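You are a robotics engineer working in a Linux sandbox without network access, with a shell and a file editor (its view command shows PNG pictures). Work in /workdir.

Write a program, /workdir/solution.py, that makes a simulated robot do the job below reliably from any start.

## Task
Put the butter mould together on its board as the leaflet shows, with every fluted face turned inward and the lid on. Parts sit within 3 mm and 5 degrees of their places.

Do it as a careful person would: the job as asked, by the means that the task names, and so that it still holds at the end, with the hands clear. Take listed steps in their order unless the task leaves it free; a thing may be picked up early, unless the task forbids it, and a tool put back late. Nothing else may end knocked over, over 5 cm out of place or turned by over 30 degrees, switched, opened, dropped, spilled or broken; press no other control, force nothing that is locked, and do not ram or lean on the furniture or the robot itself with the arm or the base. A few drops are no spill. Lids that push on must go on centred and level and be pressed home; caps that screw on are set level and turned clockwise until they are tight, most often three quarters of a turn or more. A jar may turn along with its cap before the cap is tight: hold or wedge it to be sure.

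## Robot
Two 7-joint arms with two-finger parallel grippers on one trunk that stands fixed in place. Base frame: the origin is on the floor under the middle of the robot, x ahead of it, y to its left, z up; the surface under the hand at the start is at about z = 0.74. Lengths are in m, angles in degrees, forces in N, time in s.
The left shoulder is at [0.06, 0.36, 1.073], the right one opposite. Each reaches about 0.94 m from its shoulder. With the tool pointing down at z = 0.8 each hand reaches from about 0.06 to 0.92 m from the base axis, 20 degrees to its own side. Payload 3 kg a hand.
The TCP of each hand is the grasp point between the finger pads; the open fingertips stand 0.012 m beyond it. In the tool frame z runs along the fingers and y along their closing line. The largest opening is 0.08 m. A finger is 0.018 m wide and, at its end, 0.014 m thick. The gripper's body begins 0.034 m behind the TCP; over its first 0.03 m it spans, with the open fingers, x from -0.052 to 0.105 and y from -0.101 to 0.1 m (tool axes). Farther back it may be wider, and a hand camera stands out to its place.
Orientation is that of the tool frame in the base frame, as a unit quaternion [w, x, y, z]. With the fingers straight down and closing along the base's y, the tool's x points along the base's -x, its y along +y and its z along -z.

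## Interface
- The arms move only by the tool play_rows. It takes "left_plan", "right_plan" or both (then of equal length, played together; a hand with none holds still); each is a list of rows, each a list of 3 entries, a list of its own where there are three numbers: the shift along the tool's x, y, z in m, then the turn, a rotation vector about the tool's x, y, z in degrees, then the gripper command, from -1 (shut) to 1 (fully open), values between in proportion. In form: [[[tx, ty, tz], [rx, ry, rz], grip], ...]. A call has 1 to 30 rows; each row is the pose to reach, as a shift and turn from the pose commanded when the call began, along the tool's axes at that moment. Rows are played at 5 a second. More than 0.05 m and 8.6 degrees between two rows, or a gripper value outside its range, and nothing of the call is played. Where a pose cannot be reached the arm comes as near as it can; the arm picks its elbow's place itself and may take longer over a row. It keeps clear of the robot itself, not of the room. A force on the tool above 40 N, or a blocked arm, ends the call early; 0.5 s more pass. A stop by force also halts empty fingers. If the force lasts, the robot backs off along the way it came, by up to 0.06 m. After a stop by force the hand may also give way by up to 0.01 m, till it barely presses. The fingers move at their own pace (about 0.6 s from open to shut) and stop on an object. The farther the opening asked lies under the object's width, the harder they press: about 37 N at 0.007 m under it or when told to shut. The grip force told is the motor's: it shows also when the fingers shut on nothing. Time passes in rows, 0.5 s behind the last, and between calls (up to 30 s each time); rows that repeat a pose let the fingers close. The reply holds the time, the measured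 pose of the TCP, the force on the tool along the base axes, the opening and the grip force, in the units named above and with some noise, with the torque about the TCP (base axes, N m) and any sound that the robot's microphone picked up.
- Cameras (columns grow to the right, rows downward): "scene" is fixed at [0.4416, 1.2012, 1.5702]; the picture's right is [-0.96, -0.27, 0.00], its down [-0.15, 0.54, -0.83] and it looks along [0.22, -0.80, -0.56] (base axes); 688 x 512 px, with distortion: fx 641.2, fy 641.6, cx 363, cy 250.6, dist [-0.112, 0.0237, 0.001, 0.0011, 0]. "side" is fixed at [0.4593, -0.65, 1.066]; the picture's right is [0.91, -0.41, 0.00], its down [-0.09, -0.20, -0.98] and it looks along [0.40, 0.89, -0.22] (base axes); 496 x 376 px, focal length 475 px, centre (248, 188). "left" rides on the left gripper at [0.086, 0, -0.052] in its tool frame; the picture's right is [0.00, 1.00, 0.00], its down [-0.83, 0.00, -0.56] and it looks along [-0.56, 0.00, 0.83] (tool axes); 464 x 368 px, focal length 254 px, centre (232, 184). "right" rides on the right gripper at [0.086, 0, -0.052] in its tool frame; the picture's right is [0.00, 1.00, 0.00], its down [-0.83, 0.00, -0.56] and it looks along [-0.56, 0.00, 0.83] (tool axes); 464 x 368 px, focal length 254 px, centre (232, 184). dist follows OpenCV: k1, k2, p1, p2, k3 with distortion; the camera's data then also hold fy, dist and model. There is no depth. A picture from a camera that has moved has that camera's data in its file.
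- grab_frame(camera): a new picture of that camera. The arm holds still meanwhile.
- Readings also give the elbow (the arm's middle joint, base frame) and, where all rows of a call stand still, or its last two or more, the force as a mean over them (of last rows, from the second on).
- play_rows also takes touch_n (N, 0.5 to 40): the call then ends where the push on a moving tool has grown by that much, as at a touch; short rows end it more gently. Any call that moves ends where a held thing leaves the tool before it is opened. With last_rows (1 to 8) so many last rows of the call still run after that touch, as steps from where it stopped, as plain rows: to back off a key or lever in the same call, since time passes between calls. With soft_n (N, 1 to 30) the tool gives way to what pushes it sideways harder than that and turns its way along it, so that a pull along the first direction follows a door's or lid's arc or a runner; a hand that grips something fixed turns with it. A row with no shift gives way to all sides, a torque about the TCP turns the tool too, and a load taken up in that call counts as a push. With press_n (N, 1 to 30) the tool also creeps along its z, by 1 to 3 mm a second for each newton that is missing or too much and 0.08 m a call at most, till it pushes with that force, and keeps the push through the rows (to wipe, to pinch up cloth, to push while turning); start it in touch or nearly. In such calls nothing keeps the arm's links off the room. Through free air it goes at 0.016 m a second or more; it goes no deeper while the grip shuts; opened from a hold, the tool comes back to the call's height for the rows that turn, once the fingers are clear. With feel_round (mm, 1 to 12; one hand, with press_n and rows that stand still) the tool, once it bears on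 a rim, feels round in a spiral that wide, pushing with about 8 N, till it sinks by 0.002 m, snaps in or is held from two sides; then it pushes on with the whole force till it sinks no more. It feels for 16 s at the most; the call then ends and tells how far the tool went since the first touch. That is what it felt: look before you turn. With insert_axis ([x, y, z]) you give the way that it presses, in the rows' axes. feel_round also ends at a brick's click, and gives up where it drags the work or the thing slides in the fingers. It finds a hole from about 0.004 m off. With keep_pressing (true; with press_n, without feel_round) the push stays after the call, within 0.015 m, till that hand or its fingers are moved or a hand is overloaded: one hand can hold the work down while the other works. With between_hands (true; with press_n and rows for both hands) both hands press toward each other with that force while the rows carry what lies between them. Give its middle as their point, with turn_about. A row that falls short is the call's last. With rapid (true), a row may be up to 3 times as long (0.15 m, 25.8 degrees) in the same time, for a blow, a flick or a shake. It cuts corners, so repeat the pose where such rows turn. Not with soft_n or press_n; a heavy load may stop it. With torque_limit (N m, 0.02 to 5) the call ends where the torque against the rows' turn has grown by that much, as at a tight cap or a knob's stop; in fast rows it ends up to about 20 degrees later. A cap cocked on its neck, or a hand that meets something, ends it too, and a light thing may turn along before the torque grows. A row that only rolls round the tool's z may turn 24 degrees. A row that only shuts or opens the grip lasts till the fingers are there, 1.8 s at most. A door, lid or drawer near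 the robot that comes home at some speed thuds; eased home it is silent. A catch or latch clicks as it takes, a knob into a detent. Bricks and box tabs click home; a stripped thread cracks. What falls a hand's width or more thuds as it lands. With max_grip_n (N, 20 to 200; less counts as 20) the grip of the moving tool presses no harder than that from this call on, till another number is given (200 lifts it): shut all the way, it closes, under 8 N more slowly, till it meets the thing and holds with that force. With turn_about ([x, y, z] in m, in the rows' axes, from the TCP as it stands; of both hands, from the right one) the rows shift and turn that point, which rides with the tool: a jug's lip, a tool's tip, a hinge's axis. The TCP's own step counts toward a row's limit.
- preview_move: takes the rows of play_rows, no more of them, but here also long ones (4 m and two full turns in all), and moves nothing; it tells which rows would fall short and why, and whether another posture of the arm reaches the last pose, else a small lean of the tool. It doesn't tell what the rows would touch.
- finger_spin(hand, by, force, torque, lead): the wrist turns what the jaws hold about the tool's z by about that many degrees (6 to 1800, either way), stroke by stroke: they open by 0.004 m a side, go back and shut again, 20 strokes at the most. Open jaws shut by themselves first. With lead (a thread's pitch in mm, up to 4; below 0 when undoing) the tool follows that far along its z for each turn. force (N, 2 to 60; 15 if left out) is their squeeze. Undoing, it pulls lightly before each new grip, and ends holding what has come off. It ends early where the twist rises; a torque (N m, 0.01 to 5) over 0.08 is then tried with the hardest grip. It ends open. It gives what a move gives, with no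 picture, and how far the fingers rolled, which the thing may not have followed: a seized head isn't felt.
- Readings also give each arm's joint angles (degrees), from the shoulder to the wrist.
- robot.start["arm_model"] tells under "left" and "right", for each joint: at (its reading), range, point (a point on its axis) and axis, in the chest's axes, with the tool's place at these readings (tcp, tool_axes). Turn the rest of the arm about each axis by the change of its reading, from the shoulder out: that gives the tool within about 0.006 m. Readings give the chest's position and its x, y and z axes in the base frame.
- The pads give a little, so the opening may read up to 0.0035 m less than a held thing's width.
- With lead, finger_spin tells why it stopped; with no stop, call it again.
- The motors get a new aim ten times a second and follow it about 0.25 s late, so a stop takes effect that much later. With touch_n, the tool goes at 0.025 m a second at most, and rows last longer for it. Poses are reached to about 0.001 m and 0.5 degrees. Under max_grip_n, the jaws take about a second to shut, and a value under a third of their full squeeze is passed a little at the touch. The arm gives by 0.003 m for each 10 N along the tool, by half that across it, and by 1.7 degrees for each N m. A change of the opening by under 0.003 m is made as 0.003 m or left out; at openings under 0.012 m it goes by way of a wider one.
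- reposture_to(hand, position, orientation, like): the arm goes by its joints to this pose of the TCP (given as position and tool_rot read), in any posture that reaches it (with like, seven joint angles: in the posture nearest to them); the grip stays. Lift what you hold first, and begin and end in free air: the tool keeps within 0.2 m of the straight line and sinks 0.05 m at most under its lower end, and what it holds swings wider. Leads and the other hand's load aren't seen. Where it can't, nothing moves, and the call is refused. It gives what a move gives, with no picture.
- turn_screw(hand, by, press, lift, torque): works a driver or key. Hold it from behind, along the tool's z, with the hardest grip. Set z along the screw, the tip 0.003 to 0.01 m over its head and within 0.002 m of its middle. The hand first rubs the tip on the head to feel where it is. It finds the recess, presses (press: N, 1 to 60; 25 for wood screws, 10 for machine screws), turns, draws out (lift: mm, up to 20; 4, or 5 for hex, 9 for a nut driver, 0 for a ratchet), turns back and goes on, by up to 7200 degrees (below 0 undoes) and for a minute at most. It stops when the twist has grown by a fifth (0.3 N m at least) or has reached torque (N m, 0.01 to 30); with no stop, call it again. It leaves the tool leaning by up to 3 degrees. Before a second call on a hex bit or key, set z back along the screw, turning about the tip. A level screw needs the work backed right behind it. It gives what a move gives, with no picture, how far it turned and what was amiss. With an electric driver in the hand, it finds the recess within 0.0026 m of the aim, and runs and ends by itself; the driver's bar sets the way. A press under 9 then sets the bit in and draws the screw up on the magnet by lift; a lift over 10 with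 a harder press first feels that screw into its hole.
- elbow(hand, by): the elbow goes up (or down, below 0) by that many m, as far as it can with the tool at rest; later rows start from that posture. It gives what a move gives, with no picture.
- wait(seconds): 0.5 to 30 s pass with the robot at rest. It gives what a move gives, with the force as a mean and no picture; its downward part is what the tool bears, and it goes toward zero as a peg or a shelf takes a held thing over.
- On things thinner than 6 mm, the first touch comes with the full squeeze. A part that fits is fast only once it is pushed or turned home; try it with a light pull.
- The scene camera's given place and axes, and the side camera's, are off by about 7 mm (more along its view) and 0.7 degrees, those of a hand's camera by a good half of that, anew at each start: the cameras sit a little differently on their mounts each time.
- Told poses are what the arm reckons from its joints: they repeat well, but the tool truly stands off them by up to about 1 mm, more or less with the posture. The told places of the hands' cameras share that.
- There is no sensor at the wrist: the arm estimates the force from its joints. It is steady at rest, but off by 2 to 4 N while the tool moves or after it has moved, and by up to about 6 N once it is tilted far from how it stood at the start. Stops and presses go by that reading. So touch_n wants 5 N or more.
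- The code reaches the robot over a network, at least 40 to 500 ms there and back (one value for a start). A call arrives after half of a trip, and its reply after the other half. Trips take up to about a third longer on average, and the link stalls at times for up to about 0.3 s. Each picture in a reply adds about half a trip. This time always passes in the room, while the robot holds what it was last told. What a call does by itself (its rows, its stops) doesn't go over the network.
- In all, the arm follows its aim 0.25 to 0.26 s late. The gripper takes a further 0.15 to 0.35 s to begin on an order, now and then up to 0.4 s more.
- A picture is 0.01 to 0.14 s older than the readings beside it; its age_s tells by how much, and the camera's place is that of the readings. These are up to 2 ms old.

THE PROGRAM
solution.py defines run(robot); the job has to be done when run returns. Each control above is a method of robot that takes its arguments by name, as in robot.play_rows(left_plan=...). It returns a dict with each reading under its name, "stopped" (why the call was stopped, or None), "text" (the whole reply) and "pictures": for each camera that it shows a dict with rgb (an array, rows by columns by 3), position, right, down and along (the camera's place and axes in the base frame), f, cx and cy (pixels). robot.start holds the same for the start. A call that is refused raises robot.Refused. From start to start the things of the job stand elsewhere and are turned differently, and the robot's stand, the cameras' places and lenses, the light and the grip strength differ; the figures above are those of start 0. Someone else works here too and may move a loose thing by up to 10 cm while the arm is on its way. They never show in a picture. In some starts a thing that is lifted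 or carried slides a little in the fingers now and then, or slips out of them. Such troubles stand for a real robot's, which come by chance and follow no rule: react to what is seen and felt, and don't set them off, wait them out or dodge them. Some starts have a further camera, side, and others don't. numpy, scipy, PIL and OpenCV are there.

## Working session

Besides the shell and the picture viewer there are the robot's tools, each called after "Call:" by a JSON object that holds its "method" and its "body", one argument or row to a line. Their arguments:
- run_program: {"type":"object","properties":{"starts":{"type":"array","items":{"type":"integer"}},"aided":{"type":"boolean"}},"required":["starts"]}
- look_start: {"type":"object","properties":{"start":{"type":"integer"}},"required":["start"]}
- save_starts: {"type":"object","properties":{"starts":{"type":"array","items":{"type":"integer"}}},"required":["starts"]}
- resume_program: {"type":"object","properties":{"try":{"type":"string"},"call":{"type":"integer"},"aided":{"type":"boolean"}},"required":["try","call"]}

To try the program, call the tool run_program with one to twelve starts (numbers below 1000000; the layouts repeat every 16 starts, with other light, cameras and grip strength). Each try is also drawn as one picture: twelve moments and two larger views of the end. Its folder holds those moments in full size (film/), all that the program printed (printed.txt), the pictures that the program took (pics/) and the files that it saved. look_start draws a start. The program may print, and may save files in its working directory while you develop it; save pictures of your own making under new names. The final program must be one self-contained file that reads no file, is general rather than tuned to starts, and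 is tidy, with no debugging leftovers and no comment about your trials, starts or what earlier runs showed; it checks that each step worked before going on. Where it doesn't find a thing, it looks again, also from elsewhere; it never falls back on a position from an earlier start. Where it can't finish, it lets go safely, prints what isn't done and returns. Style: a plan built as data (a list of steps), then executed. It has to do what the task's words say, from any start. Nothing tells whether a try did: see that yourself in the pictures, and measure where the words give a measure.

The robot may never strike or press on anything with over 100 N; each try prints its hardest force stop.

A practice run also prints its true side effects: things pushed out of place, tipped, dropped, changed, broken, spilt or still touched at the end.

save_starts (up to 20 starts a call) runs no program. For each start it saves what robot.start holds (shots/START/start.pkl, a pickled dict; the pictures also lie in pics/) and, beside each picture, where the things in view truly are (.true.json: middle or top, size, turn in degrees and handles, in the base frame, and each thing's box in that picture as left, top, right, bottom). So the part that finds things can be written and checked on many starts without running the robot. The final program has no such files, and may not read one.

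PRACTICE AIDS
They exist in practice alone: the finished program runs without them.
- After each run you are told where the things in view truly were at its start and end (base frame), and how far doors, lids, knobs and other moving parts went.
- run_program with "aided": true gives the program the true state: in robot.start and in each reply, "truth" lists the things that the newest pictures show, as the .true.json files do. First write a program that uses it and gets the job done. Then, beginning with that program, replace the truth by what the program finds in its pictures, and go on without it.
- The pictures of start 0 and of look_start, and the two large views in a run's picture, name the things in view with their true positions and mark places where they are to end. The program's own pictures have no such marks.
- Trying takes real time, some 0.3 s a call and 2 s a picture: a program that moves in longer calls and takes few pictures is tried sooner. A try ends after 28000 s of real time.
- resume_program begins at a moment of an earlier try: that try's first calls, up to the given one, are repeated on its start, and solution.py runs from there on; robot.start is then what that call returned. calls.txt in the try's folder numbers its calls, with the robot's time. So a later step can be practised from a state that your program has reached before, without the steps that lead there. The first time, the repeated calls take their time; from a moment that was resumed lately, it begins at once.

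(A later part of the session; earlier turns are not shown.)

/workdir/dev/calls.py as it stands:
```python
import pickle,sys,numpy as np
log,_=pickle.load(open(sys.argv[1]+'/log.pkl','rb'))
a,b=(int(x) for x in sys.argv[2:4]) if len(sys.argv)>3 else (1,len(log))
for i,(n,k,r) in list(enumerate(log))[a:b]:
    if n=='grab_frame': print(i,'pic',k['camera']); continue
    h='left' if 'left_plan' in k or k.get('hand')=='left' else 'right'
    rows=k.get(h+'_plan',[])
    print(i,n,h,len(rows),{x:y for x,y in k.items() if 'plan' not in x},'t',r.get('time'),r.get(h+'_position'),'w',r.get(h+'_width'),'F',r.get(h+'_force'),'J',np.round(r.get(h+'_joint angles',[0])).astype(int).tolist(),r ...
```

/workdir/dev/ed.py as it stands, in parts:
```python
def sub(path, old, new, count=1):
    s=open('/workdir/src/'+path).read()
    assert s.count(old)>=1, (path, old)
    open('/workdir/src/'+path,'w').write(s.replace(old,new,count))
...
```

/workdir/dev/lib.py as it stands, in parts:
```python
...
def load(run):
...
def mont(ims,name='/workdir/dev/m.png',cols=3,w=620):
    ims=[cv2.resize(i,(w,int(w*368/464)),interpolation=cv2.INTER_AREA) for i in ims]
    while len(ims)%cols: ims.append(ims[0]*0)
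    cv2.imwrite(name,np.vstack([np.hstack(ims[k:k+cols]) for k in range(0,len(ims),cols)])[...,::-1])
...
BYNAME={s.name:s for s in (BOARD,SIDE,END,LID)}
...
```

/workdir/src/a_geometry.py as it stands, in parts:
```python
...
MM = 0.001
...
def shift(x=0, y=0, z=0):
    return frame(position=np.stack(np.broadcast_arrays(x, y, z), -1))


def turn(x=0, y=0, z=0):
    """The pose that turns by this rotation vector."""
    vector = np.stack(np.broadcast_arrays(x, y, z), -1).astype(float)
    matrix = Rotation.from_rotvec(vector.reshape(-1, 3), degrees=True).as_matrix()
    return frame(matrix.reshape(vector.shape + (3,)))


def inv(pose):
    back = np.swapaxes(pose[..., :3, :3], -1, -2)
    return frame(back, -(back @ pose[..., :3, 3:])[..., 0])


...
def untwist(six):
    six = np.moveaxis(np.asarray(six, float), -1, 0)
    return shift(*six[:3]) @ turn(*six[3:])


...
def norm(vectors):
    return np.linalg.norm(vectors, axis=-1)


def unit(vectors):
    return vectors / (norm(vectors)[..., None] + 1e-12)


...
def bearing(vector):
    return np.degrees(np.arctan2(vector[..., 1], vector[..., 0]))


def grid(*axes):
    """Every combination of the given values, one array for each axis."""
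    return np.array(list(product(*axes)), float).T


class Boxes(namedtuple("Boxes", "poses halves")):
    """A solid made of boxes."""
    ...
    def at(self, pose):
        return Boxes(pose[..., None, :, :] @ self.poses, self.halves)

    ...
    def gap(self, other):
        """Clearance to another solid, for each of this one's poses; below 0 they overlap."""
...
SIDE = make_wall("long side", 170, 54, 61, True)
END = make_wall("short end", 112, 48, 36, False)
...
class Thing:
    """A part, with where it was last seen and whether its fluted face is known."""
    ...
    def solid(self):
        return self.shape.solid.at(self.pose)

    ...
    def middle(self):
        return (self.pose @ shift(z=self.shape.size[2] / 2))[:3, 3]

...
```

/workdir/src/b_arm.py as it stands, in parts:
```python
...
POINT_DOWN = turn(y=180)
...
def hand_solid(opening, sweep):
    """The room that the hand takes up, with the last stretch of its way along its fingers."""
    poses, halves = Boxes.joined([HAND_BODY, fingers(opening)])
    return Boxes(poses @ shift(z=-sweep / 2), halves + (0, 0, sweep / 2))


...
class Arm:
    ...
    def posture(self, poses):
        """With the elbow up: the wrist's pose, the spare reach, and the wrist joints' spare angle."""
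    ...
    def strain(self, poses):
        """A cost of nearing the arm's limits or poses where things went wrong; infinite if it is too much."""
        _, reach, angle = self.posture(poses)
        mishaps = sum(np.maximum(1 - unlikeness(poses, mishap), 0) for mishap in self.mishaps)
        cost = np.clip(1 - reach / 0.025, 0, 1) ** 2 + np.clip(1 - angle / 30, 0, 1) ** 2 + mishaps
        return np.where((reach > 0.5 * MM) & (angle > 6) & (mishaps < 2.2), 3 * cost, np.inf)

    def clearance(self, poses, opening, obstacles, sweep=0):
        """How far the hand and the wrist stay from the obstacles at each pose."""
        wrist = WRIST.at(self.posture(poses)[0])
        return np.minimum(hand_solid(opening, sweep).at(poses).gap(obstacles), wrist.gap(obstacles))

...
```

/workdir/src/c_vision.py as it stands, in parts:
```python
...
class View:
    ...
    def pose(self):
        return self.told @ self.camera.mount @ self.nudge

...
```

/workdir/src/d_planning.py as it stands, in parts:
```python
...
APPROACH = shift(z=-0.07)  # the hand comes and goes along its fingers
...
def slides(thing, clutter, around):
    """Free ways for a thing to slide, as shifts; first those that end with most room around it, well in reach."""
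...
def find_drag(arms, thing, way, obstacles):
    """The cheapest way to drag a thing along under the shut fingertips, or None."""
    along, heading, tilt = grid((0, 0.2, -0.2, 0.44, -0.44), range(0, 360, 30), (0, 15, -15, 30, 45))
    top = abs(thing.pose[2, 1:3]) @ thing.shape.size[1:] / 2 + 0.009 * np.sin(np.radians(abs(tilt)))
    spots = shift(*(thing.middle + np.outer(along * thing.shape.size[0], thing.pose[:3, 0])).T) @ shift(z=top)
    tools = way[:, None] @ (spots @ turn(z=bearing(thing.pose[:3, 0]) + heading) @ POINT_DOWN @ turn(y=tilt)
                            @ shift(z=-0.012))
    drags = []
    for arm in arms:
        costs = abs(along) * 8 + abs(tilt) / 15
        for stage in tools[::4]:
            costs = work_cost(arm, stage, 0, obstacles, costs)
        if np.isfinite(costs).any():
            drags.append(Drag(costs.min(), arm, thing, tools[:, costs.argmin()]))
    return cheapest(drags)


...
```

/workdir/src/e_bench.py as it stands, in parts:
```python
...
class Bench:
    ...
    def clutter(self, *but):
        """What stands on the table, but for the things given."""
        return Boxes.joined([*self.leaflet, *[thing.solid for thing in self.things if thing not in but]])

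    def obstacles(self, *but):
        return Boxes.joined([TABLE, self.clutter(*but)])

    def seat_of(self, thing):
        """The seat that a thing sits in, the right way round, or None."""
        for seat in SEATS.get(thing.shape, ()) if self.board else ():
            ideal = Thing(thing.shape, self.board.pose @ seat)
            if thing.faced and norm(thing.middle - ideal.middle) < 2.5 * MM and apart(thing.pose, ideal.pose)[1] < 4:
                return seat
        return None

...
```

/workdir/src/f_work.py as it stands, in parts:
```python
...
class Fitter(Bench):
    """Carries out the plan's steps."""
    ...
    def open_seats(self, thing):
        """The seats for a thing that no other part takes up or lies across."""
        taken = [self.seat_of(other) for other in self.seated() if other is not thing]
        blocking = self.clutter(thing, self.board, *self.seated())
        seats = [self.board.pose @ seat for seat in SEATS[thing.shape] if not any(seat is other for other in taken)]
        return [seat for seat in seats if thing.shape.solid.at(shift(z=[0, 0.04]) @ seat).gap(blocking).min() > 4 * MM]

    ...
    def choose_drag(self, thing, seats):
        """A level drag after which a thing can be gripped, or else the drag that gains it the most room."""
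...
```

```bash
cd /workdir; cat src/e_bench.py; cat dev/build.sh dev/mkresume2.py dev/stress.py dev/hook.py
```

```text
# ---------------------------------------------------------------- the bench

# Survey poses: x, y toward the arm's own side, heading, and the lean of the fingers.
SURVEYS = (((0.70, 0.42, -40, 15), (0.79, 0.25, -120, 10), (0.66, 0.08, 0, 15)),
           ((0.60, 0.40, -60, 5), (0.74, 0.12, -150, 5), (0.58, 0.00, -20, 10)))
# How far a held part may lie off a guess at it, about the tool's axes.
PLAY_OF_KNOB = (2 * MM, 0.4 * MM, 2 * MM, 1.5, 1.5, 2)
PLAY_OF_PLATE = (1.5 * MM, 0.3 * MM, 1.5 * MM, 0.2, 0.4, 0.2)


class Bench:
    """The table as the robot knows it, and the looking that keeps this knowledge fresh."""

    def __init__(self, robot):
        link = Link(robot)
        self.arms = [Arm(link, name) for name in HANDS]
        self.things, self.leaflet, self.table_top, self.busy = [], [], None, None
        self.views, self.surprises = [], []  # the last survey's pictures, and later ones that belied it

    @property
    def board(self):
        return next((thing for thing in self.things if thing.shape is BOARD), None)

    def clutter(self, *but):
        """What stands on the table, but for the things given."""
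        return Boxes.joined([*self.leaflet, *[thing.solid for thing in self.things if thing not in but]])

    def obstacles(self, *but):
        return Boxes.joined([TABLE, self.clutter(*but)])

    def seat_of(self, thing):
        """The seat that a thing sits in, the right way round, or None."""
        for seat in SEATS.get(thing.shape, ()) if self.board else ():
            ideal = Thing(thing.shape, self.board.pose @ seat)
            if thing.faced and norm(thing.middle - ideal.middle) < 2.5 * MM and apart(thing.pose, ideal.pose)[1] < 4:
                return seat
        return None

    def seated(self):
        held = [arm.held for arm in self.arms]
        return [thing for thing in self.things if self.seat_of(thing) is not None and thing not in held]

    def travel(self, arm, goal):
        """Bring a hand to a pose, with the other one out of the way."""
        if self.busy is not arm:
            self.park(next(other for other in self.arms if other is not arm))
        if arm.contorted and not arm.held:
            self.park(arm)
        self.busy = arm
        arm.follow(find_route(arm, goal, self.obstacles(arm.held)))

    def carry(self, arm, pose):
        """Bring the held part to a pose, with a look at it before it passes over anything. Returns the last look."""
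        for _ in range(8):
            route = find_route(arm, pose @ inv(arm.in_hand), self.obstacles(arm.held))
            sagged = arm.held.shape.solid.at(shift(z=-0.025) @ route @ arm.in_hand)
            over = [(sagged.gap(thing.solid) < 4 * MM).argmax() for thing in self.things if thing is not arm.held]
            leg = min([rows for rows in over if 2 < rows < len(route) - 2], default=len(route))
            arm.follow(route[:leg])
            view = arm.look()
            self.track_held(arm, view)
            if norm(arm.held.pose[:3, 3] - pose[:3, 3]) < 6 * MM and leg == len(route):
                return view
        raise Trouble(f"the {arm.held.shape.name} could not be brought to its place")

    def park(self, arm):
        rest = shift(0.62, arm.side * 0.58, 1.05) @ POINT_DOWN
        if apart(arm.pose, rest)[0] > 0.02:
            arm.follow(find_route(arm, rest, self.obstacles(arm.held)))
        if arm.contorted:
            arm.straighten()

    def survey(self):
        """Look the table over; closer and from elsewhere too, if a part is not found."""
        self.views, self.surprises = self.surprises, []
        for poses, enough in zip(SURVEYS, (0.66, 0.52)):
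            self.sweep(poses)
            self.table_top, self.leaflet = find_table_top(self.views), self.leaflet or find_leaflet(self.views)
            for view, leaflet in product(self.views, self.leaflet):
                view.disregard(leaflet)
            for thing in sorted(self.things, key=lambda thing: (thing.shape is not BOARD, self.certainty(thing))) * 2:
                self.find_again(thing)
            missing = self.find_new()
            doubtful = [thing for thing in self.things if self.certainty(thing) < enough]
            if not missing and not doubtful:
                return
            for thing, heading in product(doubtful[:2], (0, 120, -120)):
                self.views += filter(None, [self.look_at(thing.middle, heading)])
        raise Trouble("not found: " + ", ".join(shape.name for shape in missing + [t.shape for t in doubtful]))

    def sweep(self, poses):
        for arm in sorted(self.arms, key=lambda arm: arm is not self.busy):
            arm.opening = 0.08
            for x, y, heading, lean in poses:
                place = shift(x, arm.side * y, 1.04) @ turn(z=arm.side * heading)
                self.travel(arm, place @ POINT_DOWN @ turn(y=lean))
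                self.views.append(arm.look())
                self.views[-1].note_table_tone()

    def certainty(self, thing):
        return match(self.views, thing, self.things)[0]

    def rating(self, guess, known):
        """How well the pictures bear a guess out; less if it would float or sink in, and 0 where it can't be."""
        solid = Boxes.joined([TABLE, *[thing.solid for thing in known]])
        off_table = cv2.pointPolygonTest(self.table_top, guess.middle[:2].tolist(), True) < 0.025
        if off_table or not solid.distance(guess.middle[None]).all():
            return 0
        misfit = max(abs(guess.solid.gap(solid)) - 3 * MM, 0)
        return match(self.views, guess, known)[0] - 20 * misfit + 0.05 * guess.on_table

    def find_new(self):
        """Search the table for the parts not seen yet, and learn the cameras' mounts. Returns what is missing."""
        missing = list(PARTS)
        for thing in self.things:
            missing.remove(thing.shape)
        for shape in missing[:]:
            guesses = find_on_table(self.views, shape, self.things)
            if guess := max(guesses, key=lambda guess: self.rating(guess, self.things), default=None):
                things = [*self.things, guess]
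                fit(self.views, {thing: resting(thing, 0.01, 3) for thing in things}, things, True, (8, 6, 4, 2, 1.5))
                if match(self.views, guess, things)[0] > 0.66:
                    self.things = things
                    missing.remove(shape)
        return missing

    def find_again(self, thing):
        """Follow a known thing, or search for it if it has left its place. The board takes its load along."""
        before, leeway = thing.pose, resting if thing.on_table else tumbling
        load = [other for other in self.things if thing.shape is BOARD and not other.on_table]
        track(self.views, thing, leeway(thing, MM, 1), self.things, 0.5)
        known = [other for other in self.things if other is not thing and self.certainty(other) > 0.25]
        in_place = thing.shape is BOARD or self.seat_of(thing) is not None
        certainty = self.certainty(thing) if in_place else self.rating(thing, known)
        if certainty < 0.75 or not (in_place or thing.on_table):
            rating, guess = self.search(thing, known, certainty)
            if rating > max(certainty + (0.12 if thing.shape is BOARD else 0.06), 0.4):
                thing.faced = guess.faced or thing.faced and unlikeness(guess.pose, thing.pose) < 0.1
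                thing.pose = guess.pose
        if thing.shape is LID and not thing.on_table:
            thing.pose = knob_side(self.views, thing, self.things)
        if thing.shape is BOARD and apart(before, thing.pose)[1] > 90:
            thing.pose = thing.pose @ turn(z=180)
        for other in load:
            other.pose = thing.pose @ inv(before) @ other.pose

    def search(self, thing, known, certainty):
        """The best rated guess at a thing: on the table, in a seat, or in any pose near its likely places."""
        def better(best, guesses):
            return max([best, *[(self.rating(guess, known), guess) for guess in guesses]], key=lambda pair: pair[0])

        best = better((0, thing), find_on_table(self.views, thing.shape, known))
        if certainty < 0.75 and self.board not in (None, thing):
            leads = thing, self.board, best[1]
            best = better(best, [Thing(thing.shape, self.board.pose @ seat) for seat in SEATS[thing.shape]])
            for lead in leads:
                best = better(best, find_anywhere(self.views, thing.shape, known, lead.middle))
                if max(best[0], certainty) > 0.6:
                    break
        return best

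    def face(self, thing):
        """Find out which face of a wall is fluted, by closer looks if the survey doesn't show it."""
        if thing.faced:
            return
        verdict = fluting(self.views, thing, self.things)
        for side in (1, -1):
            if abs(verdict) < 0.8:
                view = self.look_at(thing.middle, bearing(-side * thing.pose[:3, 1]))
                if view and track([view], thing, resting(thing, 2 * MM, 2), self.things):
                    verdict += fluting([view], thing, self.things)
        if abs(verdict) >= 0.8:
            thing.pose, thing.faced = thing.pose @ turn(z=0 if verdict > 0 else 180), True

    def look_at(self, target, heading):
        """A slanting picture of a point, by the hand that gets there best; None if neither does."""
        options = [(*viewpoint(arm, target, heading, self.obstacles()), arm) for arm in self.arms]
        cost, tool, arm = min(options, key=lambda option: option[0] + 3 * (option[2] is not self.busy))
        if not np.isfinite(cost):
            return None
        arm.opening = 0.08
        self.travel(arm, tool)
        return arm.look()

    def track_mould(self, views):
        """Follow the board together with what is seated on it."""
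        members = [self.board, *self.seated()]
        mould, before = merged(members), self.board.pose
        others = [thing for thing in self.things if thing not in members]
        track(views, mould, resting(mould, 1.5 * MM, 1), others, 0.5)
        if match(views, mould, others)[0] < 0.2:
            raise Trouble("the board is not where it was")
        for thing in members:
            thing.pose = mould.pose @ inv(before) @ thing.pose

    def track_held(self, arm, view):
        """Measure how a part lies in the fingers, where it may have slid."""
        thing, gripped, pads = arm.held, arm.held.pose, arm.pose @ shift(z=PAD)
        by_knob = thing.shape is LID and arm.width > 0.022
        play = Freedom(pads, np.array(PLAY_OF_KNOB if by_knob else PLAY_OF_PLATE))
        found = []
        for x, z in product(np.arange(-18, 19, 6) * MM, np.arange(-4, 25, 4) * MM):
            thing.pose = pads @ shift(x, 0, z) @ inv(pads) @ gripped
            fit([view], {thing: play}, self.things)
            slid = norm(twist(inv(pads) @ thing.pose @ inv(gripped) @ pads)[:3]) > 2.5 * MM
            found.append((support(view, thing, self.things) - 6 * slid, slid, thing.pose))
        _, slid, thing.pose = max(found, key=lambda guess: guess[0])
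        seen = match([view], thing, self.things)[0] > 0.45
        if not seen or not (slid or by_knob):
            thing.pose = gripped
        if not seen:
            raise Trouble(f"the {thing.shape.name} is not seen in the fingers")
        arm.in_hand = inv(arm.pose) @ thing.pose


#!/bin/sh
cd /workdir
if [ "$1" = final ]; then cat src/[a-z]_*.py > solution.py; else cat src/[a-z]_*.py dev/hook.py > solution.py; fi
python3 -m pyflakes solution.py 2>/dev/null; python3 -c "import ast;ast.parse(open('/workdir/solution.py').read())"; wc -l solution.py
# builds solution.py with the remembered state of a recorded run at a snapshot (development only)
import pickle,sys,glob,numpy as np
log,S=pickle.load(open(f'/workdir/runs/{sys.argv[1]}/log.pkl','rb'))
s=[s for s in S if s['call']<=int(sys.argv[2])][-1]
L=lambda a:np.asarray(a).tolist()
st=dict(things=[(n,L(p),bool(f)) for n,p,f in s['things']],mounts={k:L(v) for k,v in s['mounts'].items()},tones={k:L(v) for k,v in s['tones'].items()},leaf=[L(a) for a in s['leaflet'][0]])
src=''.join(open(f).read() for f in sorted(glob.glob('/workdir/src/[a-z]_*.py')))
src+=f'''

_ST={st!r}
MOST_MOVES=12
_init=Bench.__init__
def _i(self,robot):
    robot.start.setdefault('arm_model',{log[0][2]['arm_model']!r})
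    _init(self,robot)
    names={{s.name:s for s in PARTS}}
    self.things=[Thing(names[s],np.array(p),f) for s,p,f in _ST['things']]
    self.leaflet=[Boxes(*map(np.array,_ST['leaf']))]
    for a in self.arms: a.camera.mount=np.array(_ST['mounts'][a.name]); a.camera.tones=list(_ST['tones'][a.name])
    self.busy=min(self.arms,key=lambda a:abs(a.pose[1,3]))
Bench.__init__=_i
'''+open('/workdir/dev/hook.py').read()
open('/workdir/solution.py','w').write(src); print('call',s['call']-1)


# ---- development: drops on purpose, to practise recovery
_follow = Arm.follow
_DROP = {}
def _follow2(self, poses):
    if 'rng' not in _DROP:
        _DROP['rng'] = rng = np.random.default_rng(int(np.asarray(self.link.start['pictures']['scene']['rgb'], np.int64).sum()))
        _DROP['at'] = sorted(rng.choice(6, 2, replace=False)); _DROP['n'] = -1
    rng = _DROP['rng']
    if self.held and _DROP.get('armed') and len(poses) > 3 and (_DROP['leg'] <= 0 or norm(poses[-1][:2, 3] - _F.board.middle[:2]) < 0.1):
        _DROP['armed'] = False
        k = rng.integers(len(poses) // 3, len(poses) + 1)
        self.play(poses[:k]); t = self.held
        print(f'<drop {(t.middle[2]-TABLE_Z)*1e3:.0f}>', end=' ')
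        self.opening = min(self.width + 0.012, 0.08); self.play([self.pose] * 4); self.opening = 0; self.play([self.pose] * 5)
        poses = poses[k - 1:]
    if self.held and len(poses) > 3: _DROP['leg'] = _DROP.get('leg', 0) - 1
    return _follow(self, poses)
Arm.follow = _follow2
def _count(F, x, m):
    _DROP['n'] += 1; _DROP['armed'] = _DROP['n'] in _DROP['at']; _DROP['leg'] = _DROP['rng'].integers(3)
_wrap('take', None, _count)


# ---- development recorder (not part of the final program)
import pickle as _pickle
_run = run
_STATES = []
class _Rec:
    def __init__(s, robot):
        s._r = robot; s.start = robot.start; s.Refused = robot.Refused; s.log = [('start', {}, robot.start)]
    def __getattr__(s, name):
        f = getattr(s._r, name)
        def g(**k):
            r = f(**k); s.log.append((name, k, r)); return r
        return g
def _wrap(name, before=None, after=None):
    f = getattr(Fitter, name)
    def g(self, *a):
        globals()['_F'] = self
        x = before(self, *a) if before else None
        r = f(self, *a)
        if after: after(self, x, *a)
        return r
    setattr(Fitter, name, g)
def _say(*a): print(*a, end=' ')
def _snap(F): _STATES.append(dict(call=len(_REC.log), things=[(t.shape.name, t.pose, t.faced) for t in F.things], leaflet=[tuple(l) for l in F.leaflet], mounts={a.name: a.camera.mount for a in F.arms}, tones={a.name: list(a.camera.tones) for a in F.arms}))
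def _kind(t): 
    u = abs(t.pose[2, :3]); return ('end', 'flat', 'up')[u.argmax()] + ('' if u.max() > .998 else f'~{np.degrees(np.arccos(u.max())):.0f}') + ('' if t.on_table else f'@{(t.middle[2]-TABLE_Z)*1e3:.0f}')
_wrap('advance', lambda F, s: _snap(F))
_wrap('free_hands', lambda F: _snap(F))
_wrap('take', lambda F, m: _say(f"[{len(_REC.log)}]{m.arm.name[0].upper()}:{m.thing.shape.name[:5].strip()}/{_kind(m.thing)}/{m.cost:.0f}"))
_wrap('drag', lambda F, d: _say(f"[{len(_REC.log)}]DRAG:{d.thing.shape.name[:5].strip()}/{_kind(d.thing)}"))
_wrap('set_down', lambda F, a, s: _say('>table'))
def _held(F, was, arm, view):
    d, a = apart(was, arm.held.pose)
    if d > 0.0045 or a > 4.5: _say(f'(slid {d*1e3:.0f}mm {a:.0f}deg)')
_wrap('track_held', lambda F, arm, v: arm.held.pose, _held)
def _judge(robot):
    seen = robot.grab_frame(camera='scene').get('truth')
    if not seen: return
    seen = seen['things'] if isinstance(seen, dict) else seen
    N = {'long mould side': SIDE, 'short mould end': END, 'mould lid': LID}
    b = [t for t in seen if t['name'] == 'mould board'][0]
    B = shift(*b['centre'][:2], TABLE_Z) @ turn(z=b['yaw']); out = []
    for t in seen:
        if t['name'] in N:
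            s = N[t['name']]
            e = min(((norm(Thing(s, B @ seat).middle + (0, 0, 0.015 * (s is LID)) - t['centre']), abs(wrap(bearing((B @ seat)[:3, 0]) + 180 - t['yaw']))) for seat in SEATS[s]), key=lambda e: e[0])
            out.append((e[0] * 1e3, min(e[1], 180 - e[1]) if s is LID else e[1]))
    out = np.array(out)
    print('\nRESULT', 'OK' if len(out) == 5 and (out.max(0) < (3, 5)).all() else 'BAD', out.max(0).round(1))
def run(robot):
    rec = _Rec(robot); globals()['_REC'] = rec
    try:
        _run(rec)
        _judge(robot)
    finally:
        _pickle.dump((rec.log, _STATES), open('log.pkl', 'wb'))
```

```bash
cd /workdir; cat dev/lib.py | head -60; ls runs/029* -d; ls runs | tail -15
```

```text
import pickle,glob,json,time,sys,os
SRC=''.join(open(f).read() for f in sorted(glob.glob('/workdir/src/[a-z]_*.py')))
exec(compile(SRC,'src','exec'))
np.set_printoptions(suppress=True,linewidth=170,precision=3)
def load(run):
    log,dbg=pickle.load(open(run+'/log.pkl','rb'))
    class R: start=log[0][2]
    L=Link(R); A={h:Arm(L,h) for h in HANDS}; C={h:Camera() for h in HANDS}; V=[]
    for i,(n,k,r) in enumerate(log[1:]):
        L.readings.update(r)
        if n=='grab_frame' and k['camera'] in C:
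            c=k['camera']; v=View(C[c],r['pictures'][c],fingers(A[c].width).at(A[c].pose)); v.rgb=r['pictures'][c]['rgb']; v.tool=A[c].pose; v.call=i+1; v.name=c; v.truth=r.get('truth'); V.append(v)
    return log,dbg,A,C,V
def draw(v,things,sc=2):
    im=cv2.resize(v.rgb,None,fx=sc,fy=sc,interpolation=cv2.INTER_CUBIC)
    for t in things:
        o=v.outline(t,things); off,tr=v.nearest_edges(o,2)
        for p,ou,f,w in zip(o.pixels,o.outer,off,tr):
            col=((0,255,0) if ou else (0,200,255)) if abs(f)<1.1 and w>.2 else (255,0,0)
            cv2.circle(im,tuple(((p+.5)*sc*8-4).astype(int)),11,col,-1,cv2.LINE_AA,3)
    return im
def mont(ims,name='/workdir/dev/m.png',cols=3,w=620):
    ims=[cv2.resize(i,(w,int(w*368/464)),interpolation=cv2.INTER_AREA) for i in ims]
    while len(ims)%cols: ims.append(ims[0]*0)
    cv2.imwrite(name,np.vstack([np.hstack(ims[k:k+cols]) for k in range(0,len(ims),cols)])[...,::-1])
NAMES={'mould board':BOARD,'long mould side':SIDE,'short mould end':END,'mould lid':LID}
def truth(s):
    return [Thing(NAMES[t['name']],shift(*t['centre'][:2],.74)@turn(z=t['yaw'])) for t in json.load(open(f'/workdir/shots/{s%16}/pics/000_scene.true.json'))['things'] if t['name'] in NAMES]
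BYNAME={s.name:s for s in (BOARD,SIDE,END,LID)}
def state(run,call):
    """things believed at the last snapshot before a call, and the views with that calibration"""
    log,S,A,C,V=load(run)
    st=[s for s in S if s['call']<=call][-1]
    for h in HANDS: C[h].mount=st['mounts'][h]; C[h].tones=list(st['tones'][h])
    return [Thing(BYNAME[n],p,f) for n,p,f in st['things']],{v.call:v for v in V},log,st
runs/029_start100
runs/029_start101
runs/029_start102
runs/029_start103
runs/029_start104
runs/029_start105
runs/029_start106
runs/029_start107
runs/029_start96
runs/029_start97
runs/029_start98
runs/029_start99
026_start95
027_start94
028_start88
029_start100
029_start101
029_start102
029_start103
029_start104
029_start105
029_start106
029_start107
029_start96
029_start97
029_start98
029_start99
```

```bash
cd /workdir; cat > dev/t96.py <<'E'
import sys; sys.path.insert(0,'/workdir/dev')
from lib import *
run=sys.argv[1]; call=int(sys.argv[2])
log,S=pickle.load(open(f'/workdir/runs/{run}/log.pkl','rb'))
s=[s for s in S if s['call']<=call][-1]
class R: start=log[0][2]
F=Fitter(R)
for n,k,r in log[1:s['call']]: F.arms[0].link.readings.update(r)
F.things=[Thing(BYNAME[n],p,f) for n,p,f in s['things']]; F.leaflet=[Boxes(*s['leaflet'][0])]
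for t in F.things: print(t.shape.name,t.middle,np.round(bearing(t.pose[:3,0])),t.on_table,F.seat_of(t) is not None)
print('leaflet',F.leaflet[0].poses[0][:3,3], bearing(F.leaflet[0].poses[0][:3,0]))
th=[t for t in F.things if t.shape is END and F.seat_of(t) is None]
for t in th:
    print(t.pose)
    ob,cl=F.obstacles(t),F.clutter(t)
    ways=slides(t,cl,cl); print(len(ways),[w[-1,:2,3].round(2).tolist() for w in ways[:30]])
    for w in ways[:30]:
        d=find_drag(F.arms,t,w,ob); print(d and round(d.cost,1),end=' ')
E
OMP_NUM_THREADS=1 python3 dev/t96.py 029_start96 140; cat runs/029_start96/printed.txt | head -c 1500; ls runs/029_start96/film
```

```text
board [0.729 0.199 0.75 ] 0.0 True False
lid [0.804 0.473 0.749] 81.0 True False
long side [0.729 0.235 0.782] -180.0 False True
long side [0.73  0.163 0.782] 0.0 False True
short end [0.669 0.199 0.784] -90.0 False True
short end [0.861 0.158 0.747] 87.0 True False
leaflet [ 1.109 -0.043  0.853] -6.5
[[ 0.046  0.005  0.999  0.837]
 [ 0.999 -0.002 -0.046  0.159]
 [ 0.001  1.    -0.005  0.747]
 [ 0.     0.     0.     1.   ]]
77 [[-0.01, -0.2], [-0.01, -0.16], [-0.01, -0.12], [0.03, -0.12], [-0.0, -0.09], [0.02, -0.09], [0.03, -0.16], [0.11, 0.17], [0.09, 0.13], [0.04, -0.08], [0.04, -0.04], [0.05, -0.03], [0.06, 0.01], [0.06, 0.1], [0.03, -0.05], [0.05, 0.03], [0.06, -0.02], [0.01, -0.06], [0.06, -0.0], [0.06, 0.19], [0.04, -0.01], [-0.0, -0.06], [0.07, 0.06], [0.04, -0.0], [0.03, -0.02], [0.04, 0.04], [0.05, 0.15], [0.04, 0.01], [0.05, 0.08], [0.03, -0.03]]
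None None None None None None None None None None None None None None None None None None None None None None None None None None None None None None [17]L:long/up/0 [35]L:long/up/4 [54]L:short/up/0 [73]L:short/up/15 <drop 118> Looking again: the short end slipped out of the left hand.
[101]DRAG:short/flat~30@17 Looking again: the short end was not felt.
Looking again: no way was found to get at the short end.
Looking again: no way was found to get at the short end.
Looking again: no way was found to get at the short end.
Looking again: no way was found to get at the short end.
Looking again: no way was found to get at the short end.
Looking again: no way was found to get at the short end.
Looking again: no way was found to get at the short end.
Looking again: no way was found to get at the short end.
Looking again: no way was found to get at the short end.
Looking again: no way was found to get at the short end.
Looking again: no way was found to get at the short end.
Looking again: no way was found to get at the short end.
Looking again: no way was found to get at the short end.
Looking again: no way was found to get at the short end.
Looking again: no way was found to get at the short end.
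Looking again: no way was found to get at the short end.
Looking again: no way was found to get at the short end.
Not done: lap the second short end over the sides.
Not done: put the lid on.

RESULT BAD [289.  81.]
00_0s.png
01_32s.png
02_88s.png
03_116s.png
04_173s.png
05_216s.png
06_324s.png
07_408s.png
08_573s.png
09_725s.png
10_949s.png
11_968s.png
```

```bash
cd /workdir; cat >> dev/t96.py <<'E'
t=th[0]
along, heading, tilt = grid((0, 0.2, -0.2, 0.44, -0.44), range(0, 360, 30), (0, 15, -15, 30, 45))
top = abs(t.pose[2, 1:3]) @ t.shape.size[1:] / 2 + 0.009 * np.sin(np.radians(abs(tilt)))
spots = shift(*(t.middle + np.outer(along * t.shape.size[0], t.pose[:3, 0])).T) @ shift(z=top)
tools = (spots @ turn(z=bearing(t.pose[:3, 0]) + heading) @ POINT_DOWN @ turn(y=tilt) @ shift(z=-0.012))
for arm in F.arms:
    _,re,an=arm.posture(tools)
    st=np.isfinite(arm.strain(tools)); st2=st&np.isfinite(arm.strain(tools@APPROACH)); st3=st2&np.isfinite(arm.strain(shift(z=.06)@tools))
    g=arm.clearance(tools,0,ob,sweep=.07)
    print('\n',arm.name,arm.shoulder,st.sum(),st2.sum(),st3.sum(),(g>1.5*MM).sum(),(st3&(g>1.5*MM)).sum(), 'best gap',g[st3].max(initial=-1), 'best reach', re[g>1.5*MM].max())
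    for i in np.argsort(-np.where(st3,g,-1))[:5]: print(along[i],heading[i],tilt[i],g[i].round(4),re[i].round(3))
E
OMP_NUM_THREADS=1 python3 dev/t96.py 029_start96 140 | tail -14
```

```text
None None None None None None None None None None None None None None None None None None None None None None None None None None None None None None 
 left [0.06  0.36  1.073] 62 61 61 95 0 best gap 0.0003182952569683768 best reach -0.017631453339094105
0.44 270.0 -15.0 0.0003 0.03
0.44 90.0 15.0 0.0003 0.03
-0.2 90.0 15.0 0.0003 0.017
-0.44 270.0 -15.0 0.0003 0.01
-0.44 90.0 15.0 0.0003 0.01

 right [ 0.06  -0.36   1.073] 0 0 0 95 0 best gap -1.0 best reach -0.031134485078067375
0.0 0.0 0.0 -0.0102 -0.152
0.0 0.0 15.0 -0.0086 -0.186
0.0 0.0 -15.0 -0.0069 -0.124
0.0 0.0 30.0 -0.0037 -0.224
0.0 0.0 45.0 -0.0183 -0.263
```

```bash
cd /workdir; cat > /tmp/e.py <<'E'
exec(open('/workdir/dev/ed.py').read())
sub('d_planning.py','''    along, heading, tilt = grid((0, 0.2, -0.2, 0.44, -0.44), range(0, 360, 30), (0, 15, -15, 30, 45))
    top = abs(thing.pose[2, 1:3]) @ thing.shape.size[1:] / 2 + 0.009 * np.sin(np.radians(abs(tilt)))
    spots = shift(*(thing.middle + np.outer(along * thing.shape.size[0], thing.pose[:3, 0])).T) @ shift(z=top)
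''','''    along, across, heading, tilt = grid((0, 0.2, -0.2, 0.44, -0.44), (0, 0.3, -0.3), range(0, 360, 30),
                                        (0, 15, -15, 30, 45))
    length, *sides = (thing.pose[:3, :3] * thing.shape.size).T
    breadth = min(sides, key=lambda side: abs(unit(side)[2]))
    top = sum(abs(side[2]) for side in sides) / 2 + 0.009 * np.sin(np.radians(abs(tilt)))
    spots = shift(*(thing.middle + np.outer(along, length) + np.outer(across, breadth)).T) @ shift(z=top)
''')
sub('d_planning.py','costs = abs(along) * 8 + abs(tilt) / 15','costs = abs(along) * 8 + abs(across) * 12 + abs(tilt) / 15')
E
cat dev/ed.py; python3 /tmp/e.py; sed -i '/^t=th\[0\]/,$d' dev/t96.py; cat >> dev/t96.py <<'E'
t=th[0]; t0=time.time(); d=F.choose_drag(t,F.open_seats(t)); print('\n',d.cost,d.tools[0][:3,3],d.tools[-1][:3,3],time.time()-t0)
E
OMP_NUM_THREADS=1 python3 dev/t96.py 029_start96 140 | tail -3
```

```text
def sub(path, old, new, count=1):
    s=open('/workdir/src/'+path).read()
    assert s.count(old)>=1, (path, old)
    open('/workdir/src/'+path,'w').write(s.replace(old,new,count))
def between(path, a, b, new):
    s=open('/workdir/src/'+path).read()
    i=s.index(a); j=s.index(b,i) if b else len(s)
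    open('/workdir/src/'+path,'w').write(s[:i]+new+s[j:])
77 [[-0.01, -0.2], [-0.01, -0.16], [-0.01, -0.12], [0.03, -0.12], [-0.0, -0.09], [0.02, -0.09], [0.03, -0.16], [0.11, 0.17], [0.09, 0.13], [0.04, -0.08], [0.04, -0.04], [0.05, -0.03], [0.06, 0.01], [0.06, 0.1], [0.03, -0.05], [0.05, 0.03], [0.06, -0.02], [0.01, -0.06], [0.06, -0.0], [0.06, 0.19], [0.04, -0.01], [-0.0, -0.06], [0.07, 0.06], [0.04, -0.0], [0.03, -0.02], [0.04, 0.04], [0.05, 0.15], [0.04, 0.01], [0.05, 0.08], [0.03, -0.03]]
None None None None None None None None None None None None None None None None None None None None None None None None None None None None None None 
 20.04755219806599 [0.875 0.206 0.767] [0.884 0.188 0.767] 2.2909862995147705
```

```bash
cd /workdir; python3 dev/calls.py runs/029_start106 38 52 2>&1 | cut -c1-220; cat runs/029_start106/printed.txt | head -c 900
```

```text
38 play_rows left 22 {} t 107.2 [0.662, 0.3879, 0.9928] w 0.0796 F [0.7, -0.3, -0.7] J [-32, 16, 32, 112, -10, 55, -64]  
39 play_rows left 13 {} t 110.4 [0.6199, 0.5795, 1.0503] w 0.0796 F [0.6, -1.7, -0.6] J [-38, 11, 18, 108, -4, 62, -18]  
40 play_rows right 22 {} t 116.0 [0.7877, -0.2446, 0.8821] w 0.0419 F [-1.5, -1.0, 1.0] J [2, 47, 16, 79, -45, 61, -68]  
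41 play_rows right 7 {} t 118.0 [0.8217, -0.1703, 0.8463] w 0.0419 F [0.2, -1.2, 1.1] J [12, 64, 16, 55, -49, 70, -89]  
42 pic right
43 play_rows right 19 {'touch_n': 10} t 122.5 [0.8347, -0.2049, 0.7879] w 0.0419 F [-0.5, 0.5, 1.1] J [11, 71, 14, 50, -49, 66, -91]  
44 pic right
45 play_rows right 4 {} t 124.4 [0.8347, -0.205, 0.7879] w 0.0117 F [0.0, -0.1, 0.9] J [11, 71, 14, 50, -50, 66, -91]  
46 play_rows right 2 {} t 125.3 [0.8341, -0.2051, 0.8022] w 0.0117 F [-0.6, -0.7, 0.4] J [10, 69, 14, 52, -49, 67, -91]  
47 play_rows right 10 {} t 128.0 [0.8307, -0.183, 0.8204] w 0.0117 F [0.2, -1.1, -0.6] J [9, 66, 17, 54, -46, 66, -69]  
48 pic right
49 play_rows right 12 {} t 131.5 [0.8238, -0.1355, 0.8902] w 0.0117 F [-0.9, -0.6, 0.1] J [8, 59, 19, 56, -31, 66, -26]  
50 pic right
51 play_rows right 11 {} t 134.7 [0.8175, -0.0949, 0.8795] w 0.0117 F [0.6, 0.0, -0.4] J [9, 60, 18, 58, -18, 59, 13]  
[17]L:long/up/1 [38]R:long/up/11 [64]R:short/up/0 Looking again: the short end is not where it was.
[84]L:short/up/0 [103]R:short/flat/44 >table [117]L:short/end/19 >table <drop 57> Looking again: the short end slipped out of the left hand.
[147]L:short/flat/28 >table [161]R:short/end/7 [186]L:lid/up/0 
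RESULT OK [0.8 0. ]
```

```bash
cd /workdir; cat > dev/t106.py <<'E'
import sys; sys.path.insert(0,'/workdir/dev')
from lib import *
log,S=pickle.load(open(f'/workdir/runs/029_start106/log.pkl','rb'))
s=[s for s in S if s['call']<=40][-1]
class R: start=log[0][2]
F=Fitter(R); A=F.arms[1]
F.things=[Thing(BYNAME[n],p,f) for n,p,f in s['things']]; F.leaflet=[Boxes(*s['leaflet'][0])]
for t in F.things: print(t.shape.name,t.middle,np.round(bearing(t.pose[:3,0])),t.on_table,F.seat_of(t) is not None)
end=min(F.things,key=lambda t:norm(t.middle[:2]-(0.783,-0.194))); side=min(F.things,key=lambda t:norm(t.middle[:2]-(0.835,-0.212)))
for i,(n,k,r) in enumerate(log[1:50],1):
    if i>=43 and n=='play_rows':
        P=A.pose@untwist([[*a,*b] for a,b,g in k['right_plan']])
        if i==46: ih=inv(A.pose)@side.pose
        H=hand_solid(A.width,0)
        gs=np.array([Boxes(H.poses[[j]],H.halves[[j]]).at(P).gap(end.solid) for j in range(len(H.poses))])
        print(i,'hand',(gs.min(0)*1e3).round(0),gs.argmin(0))
        if i>=46: print('   part',(SIDE.solid.at(P@ih).gap(end.solid)*1e3).round(0))
    A.link.readings.update(r)
    if n=='grab_frame' and i>=42:
        tr=r.get('truth'); tr=tr['things'] if isinstance(tr,dict) else tr
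        print(i,[(t['name'][:5],np.round(t['centre'],3).tolist(),round(t['yaw'])) for t in tr if norm(np.array(t['centre'][:2])-(0.8,-0.2))<.12])
E
OMP_NUM_THREADS=1 python3 dev/t106.py
```

```text
board [0.766 0.015 0.75 ] 87.0 True False
lid [0.801 0.208 0.749] 93.0 True False
long side [0.73  0.017 0.78 ] -93.0 False True
long side [ 0.836 -0.212  0.767] -83.0 True False
short end [ 0.606 -0.007  0.764] 95.0 True False
short end [ 0.783 -0.194  0.764] 102.0 True False
42 [('long ', [0.835, -0.212, 0.767], 97), ('short', [0.783, -0.194, 0.764], 102)]
43 hand [39. 35. 32. 35. 31. 30. 26. 25. 24. 20. 17. 14. 10.  7.  6.  6.  6.  6.  6.] [1 1 0 7 7 7 7 7 7 7 7 7 7 7 7 7 7 7 7]
44 [('long ', [0.835, -0.212, 0.767], 97), ('short', [0.783, -0.194, 0.764], 102)]
45 hand [6. 6. 6. 6.] [7 7 7 7]
46 hand [20. 20.] [7 7]
   part [32. 32.]
47 hand [20. 33. 39. 30. 30. 33. 35. 34. 24. 24.] [7 7 1 0 0 0 0 7 7 7]
   part [32. 32. 32. 32. 32. 30. 27. 19. 11. 11.]
48 [('long ', [0.834, -0.189, 0.799], 107), ('short', [0.774, -0.198, 0.746], 126)]
49 hand [24. 25. 27. 30. 31. 41. 37. 47. 35. 45. 45. 45.] [7 7 7 7 0 0 0 0 0 0 0 0]
   part [ 12.   9.   0.  -9. -11. -12.  -7.  -3.   5.  13.  11.  11.]
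```

```bash
cd /workdir; cat >> dev/t106.py <<'E'
    if i in (47,49):
        for p in P: q=Thing(SIDE,p@ih); print('     ',q.middle,round(bearing(q.pose[:3,0])),q.pose[2,:3])
E
OMP_NUM_THREADS=1 python3 dev/t106.py | tail -32; python3 - <<'E'
import sys; sys.path.insert(0,'/workdir/dev')
from lib import *
log,dbg,A,C,V=load('/workdir/runs/029_start106')
mont([v.rgb for v in V if v.call in (42,44,48,50)],cols=2)
E
```

```text
43 hand [39. 35. 32. 35. 31. 30. 26. 25. 24. 20. 17. 14. 10.  7.  6.  6.  6.  6.  6.] [1 1 0 7 7 7 7 7 7 7 7 7 7 7 7 7 7 7 7]
44 [('long ', [0.835, -0.212, 0.767], 97), ('short', [0.783, -0.194, 0.764], 102)]
45 hand [6. 6. 6. 6.] [7 7 7 7]
46 hand [20. 20.] [7 7]
   part [32. 32.]
47 hand [20. 33. 39. 30. 30. 33. 35. 34. 24. 24.] [7 7 1 0 0 0 0 7 7 7]
   part [32. 32. 32. 32. 32. 30. 27. 19. 11. 11.]
      [ 0.835 -0.212  0.788] -83 [0. 0. 1.]
      [ 0.835 -0.212  0.805] -83 [0. 0. 1.]
      [ 0.835 -0.212  0.822] -83 [0. 0. 1.]
      [ 0.835 -0.212  0.829] -83 [0. 0. 1.]
      [ 0.835 -0.21   0.829] -85 [-0.015  0.018  1.   ]
      [ 0.834 -0.204  0.829] -90 [-0.054  0.059  0.997]
      [ 0.834 -0.198  0.829] -94 [-0.095  0.095  0.991]
      [ 0.834 -0.193  0.808] -98 [-0.139  0.125  0.982]
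      [ 0.833 -0.187  0.798] -103 [-0.184  0.149  0.972]
      [ 0.833 -0.187  0.798] -103 [-0.184  0.149  0.972]
48 [('long ', [0.834, -0.189, 0.799], 107), ('short', [0.774, -0.198, 0.746], 126)]
49 hand [24. 25. 27. 30. 31. 41. 37. 47. 35. 45. 45. 45.] [7 7 7 7 0 0 0 0 0 0 0 0]
   part [ 12.   9.   0.  -9. -11. -12.  -7.  -3.   5.  13.  11.  11.]
      [ 0.833 -0.187  0.799] -103 [-0.183  0.154  0.971]
      [ 0.833 -0.185  0.799] -105 [-0.201  0.162  0.966]
      [ 0.833 -0.179  0.798] -109 [-0.246  0.178  0.953]
      [ 0.832 -0.174  0.798] -114 [-0.291  0.187  0.938]
      [ 0.832 -0.168  0.808] -118 [-0.336  0.19   0.923]
      [ 0.831 -0.163  0.818] -123 [-0.378  0.187  0.907]
      [ 0.831 -0.157  0.838] -128 [-0.418  0.179  0.89 ]
      [ 0.831 -0.152  0.848] -133 [-0.456  0.166  0.874]
      [ 0.83  -0.146  0.858] -139 [-0.49   0.148  0.859]
      [ 0.83  -0.141  0.869] -145 [-0.52   0.125  0.845]
      [ 0.829 -0.136  0.869] -151 [-0.547  0.099  0.832]
      [ 0.829 -0.136  0.869] -151 [-0.547  0.099  0.832]
```

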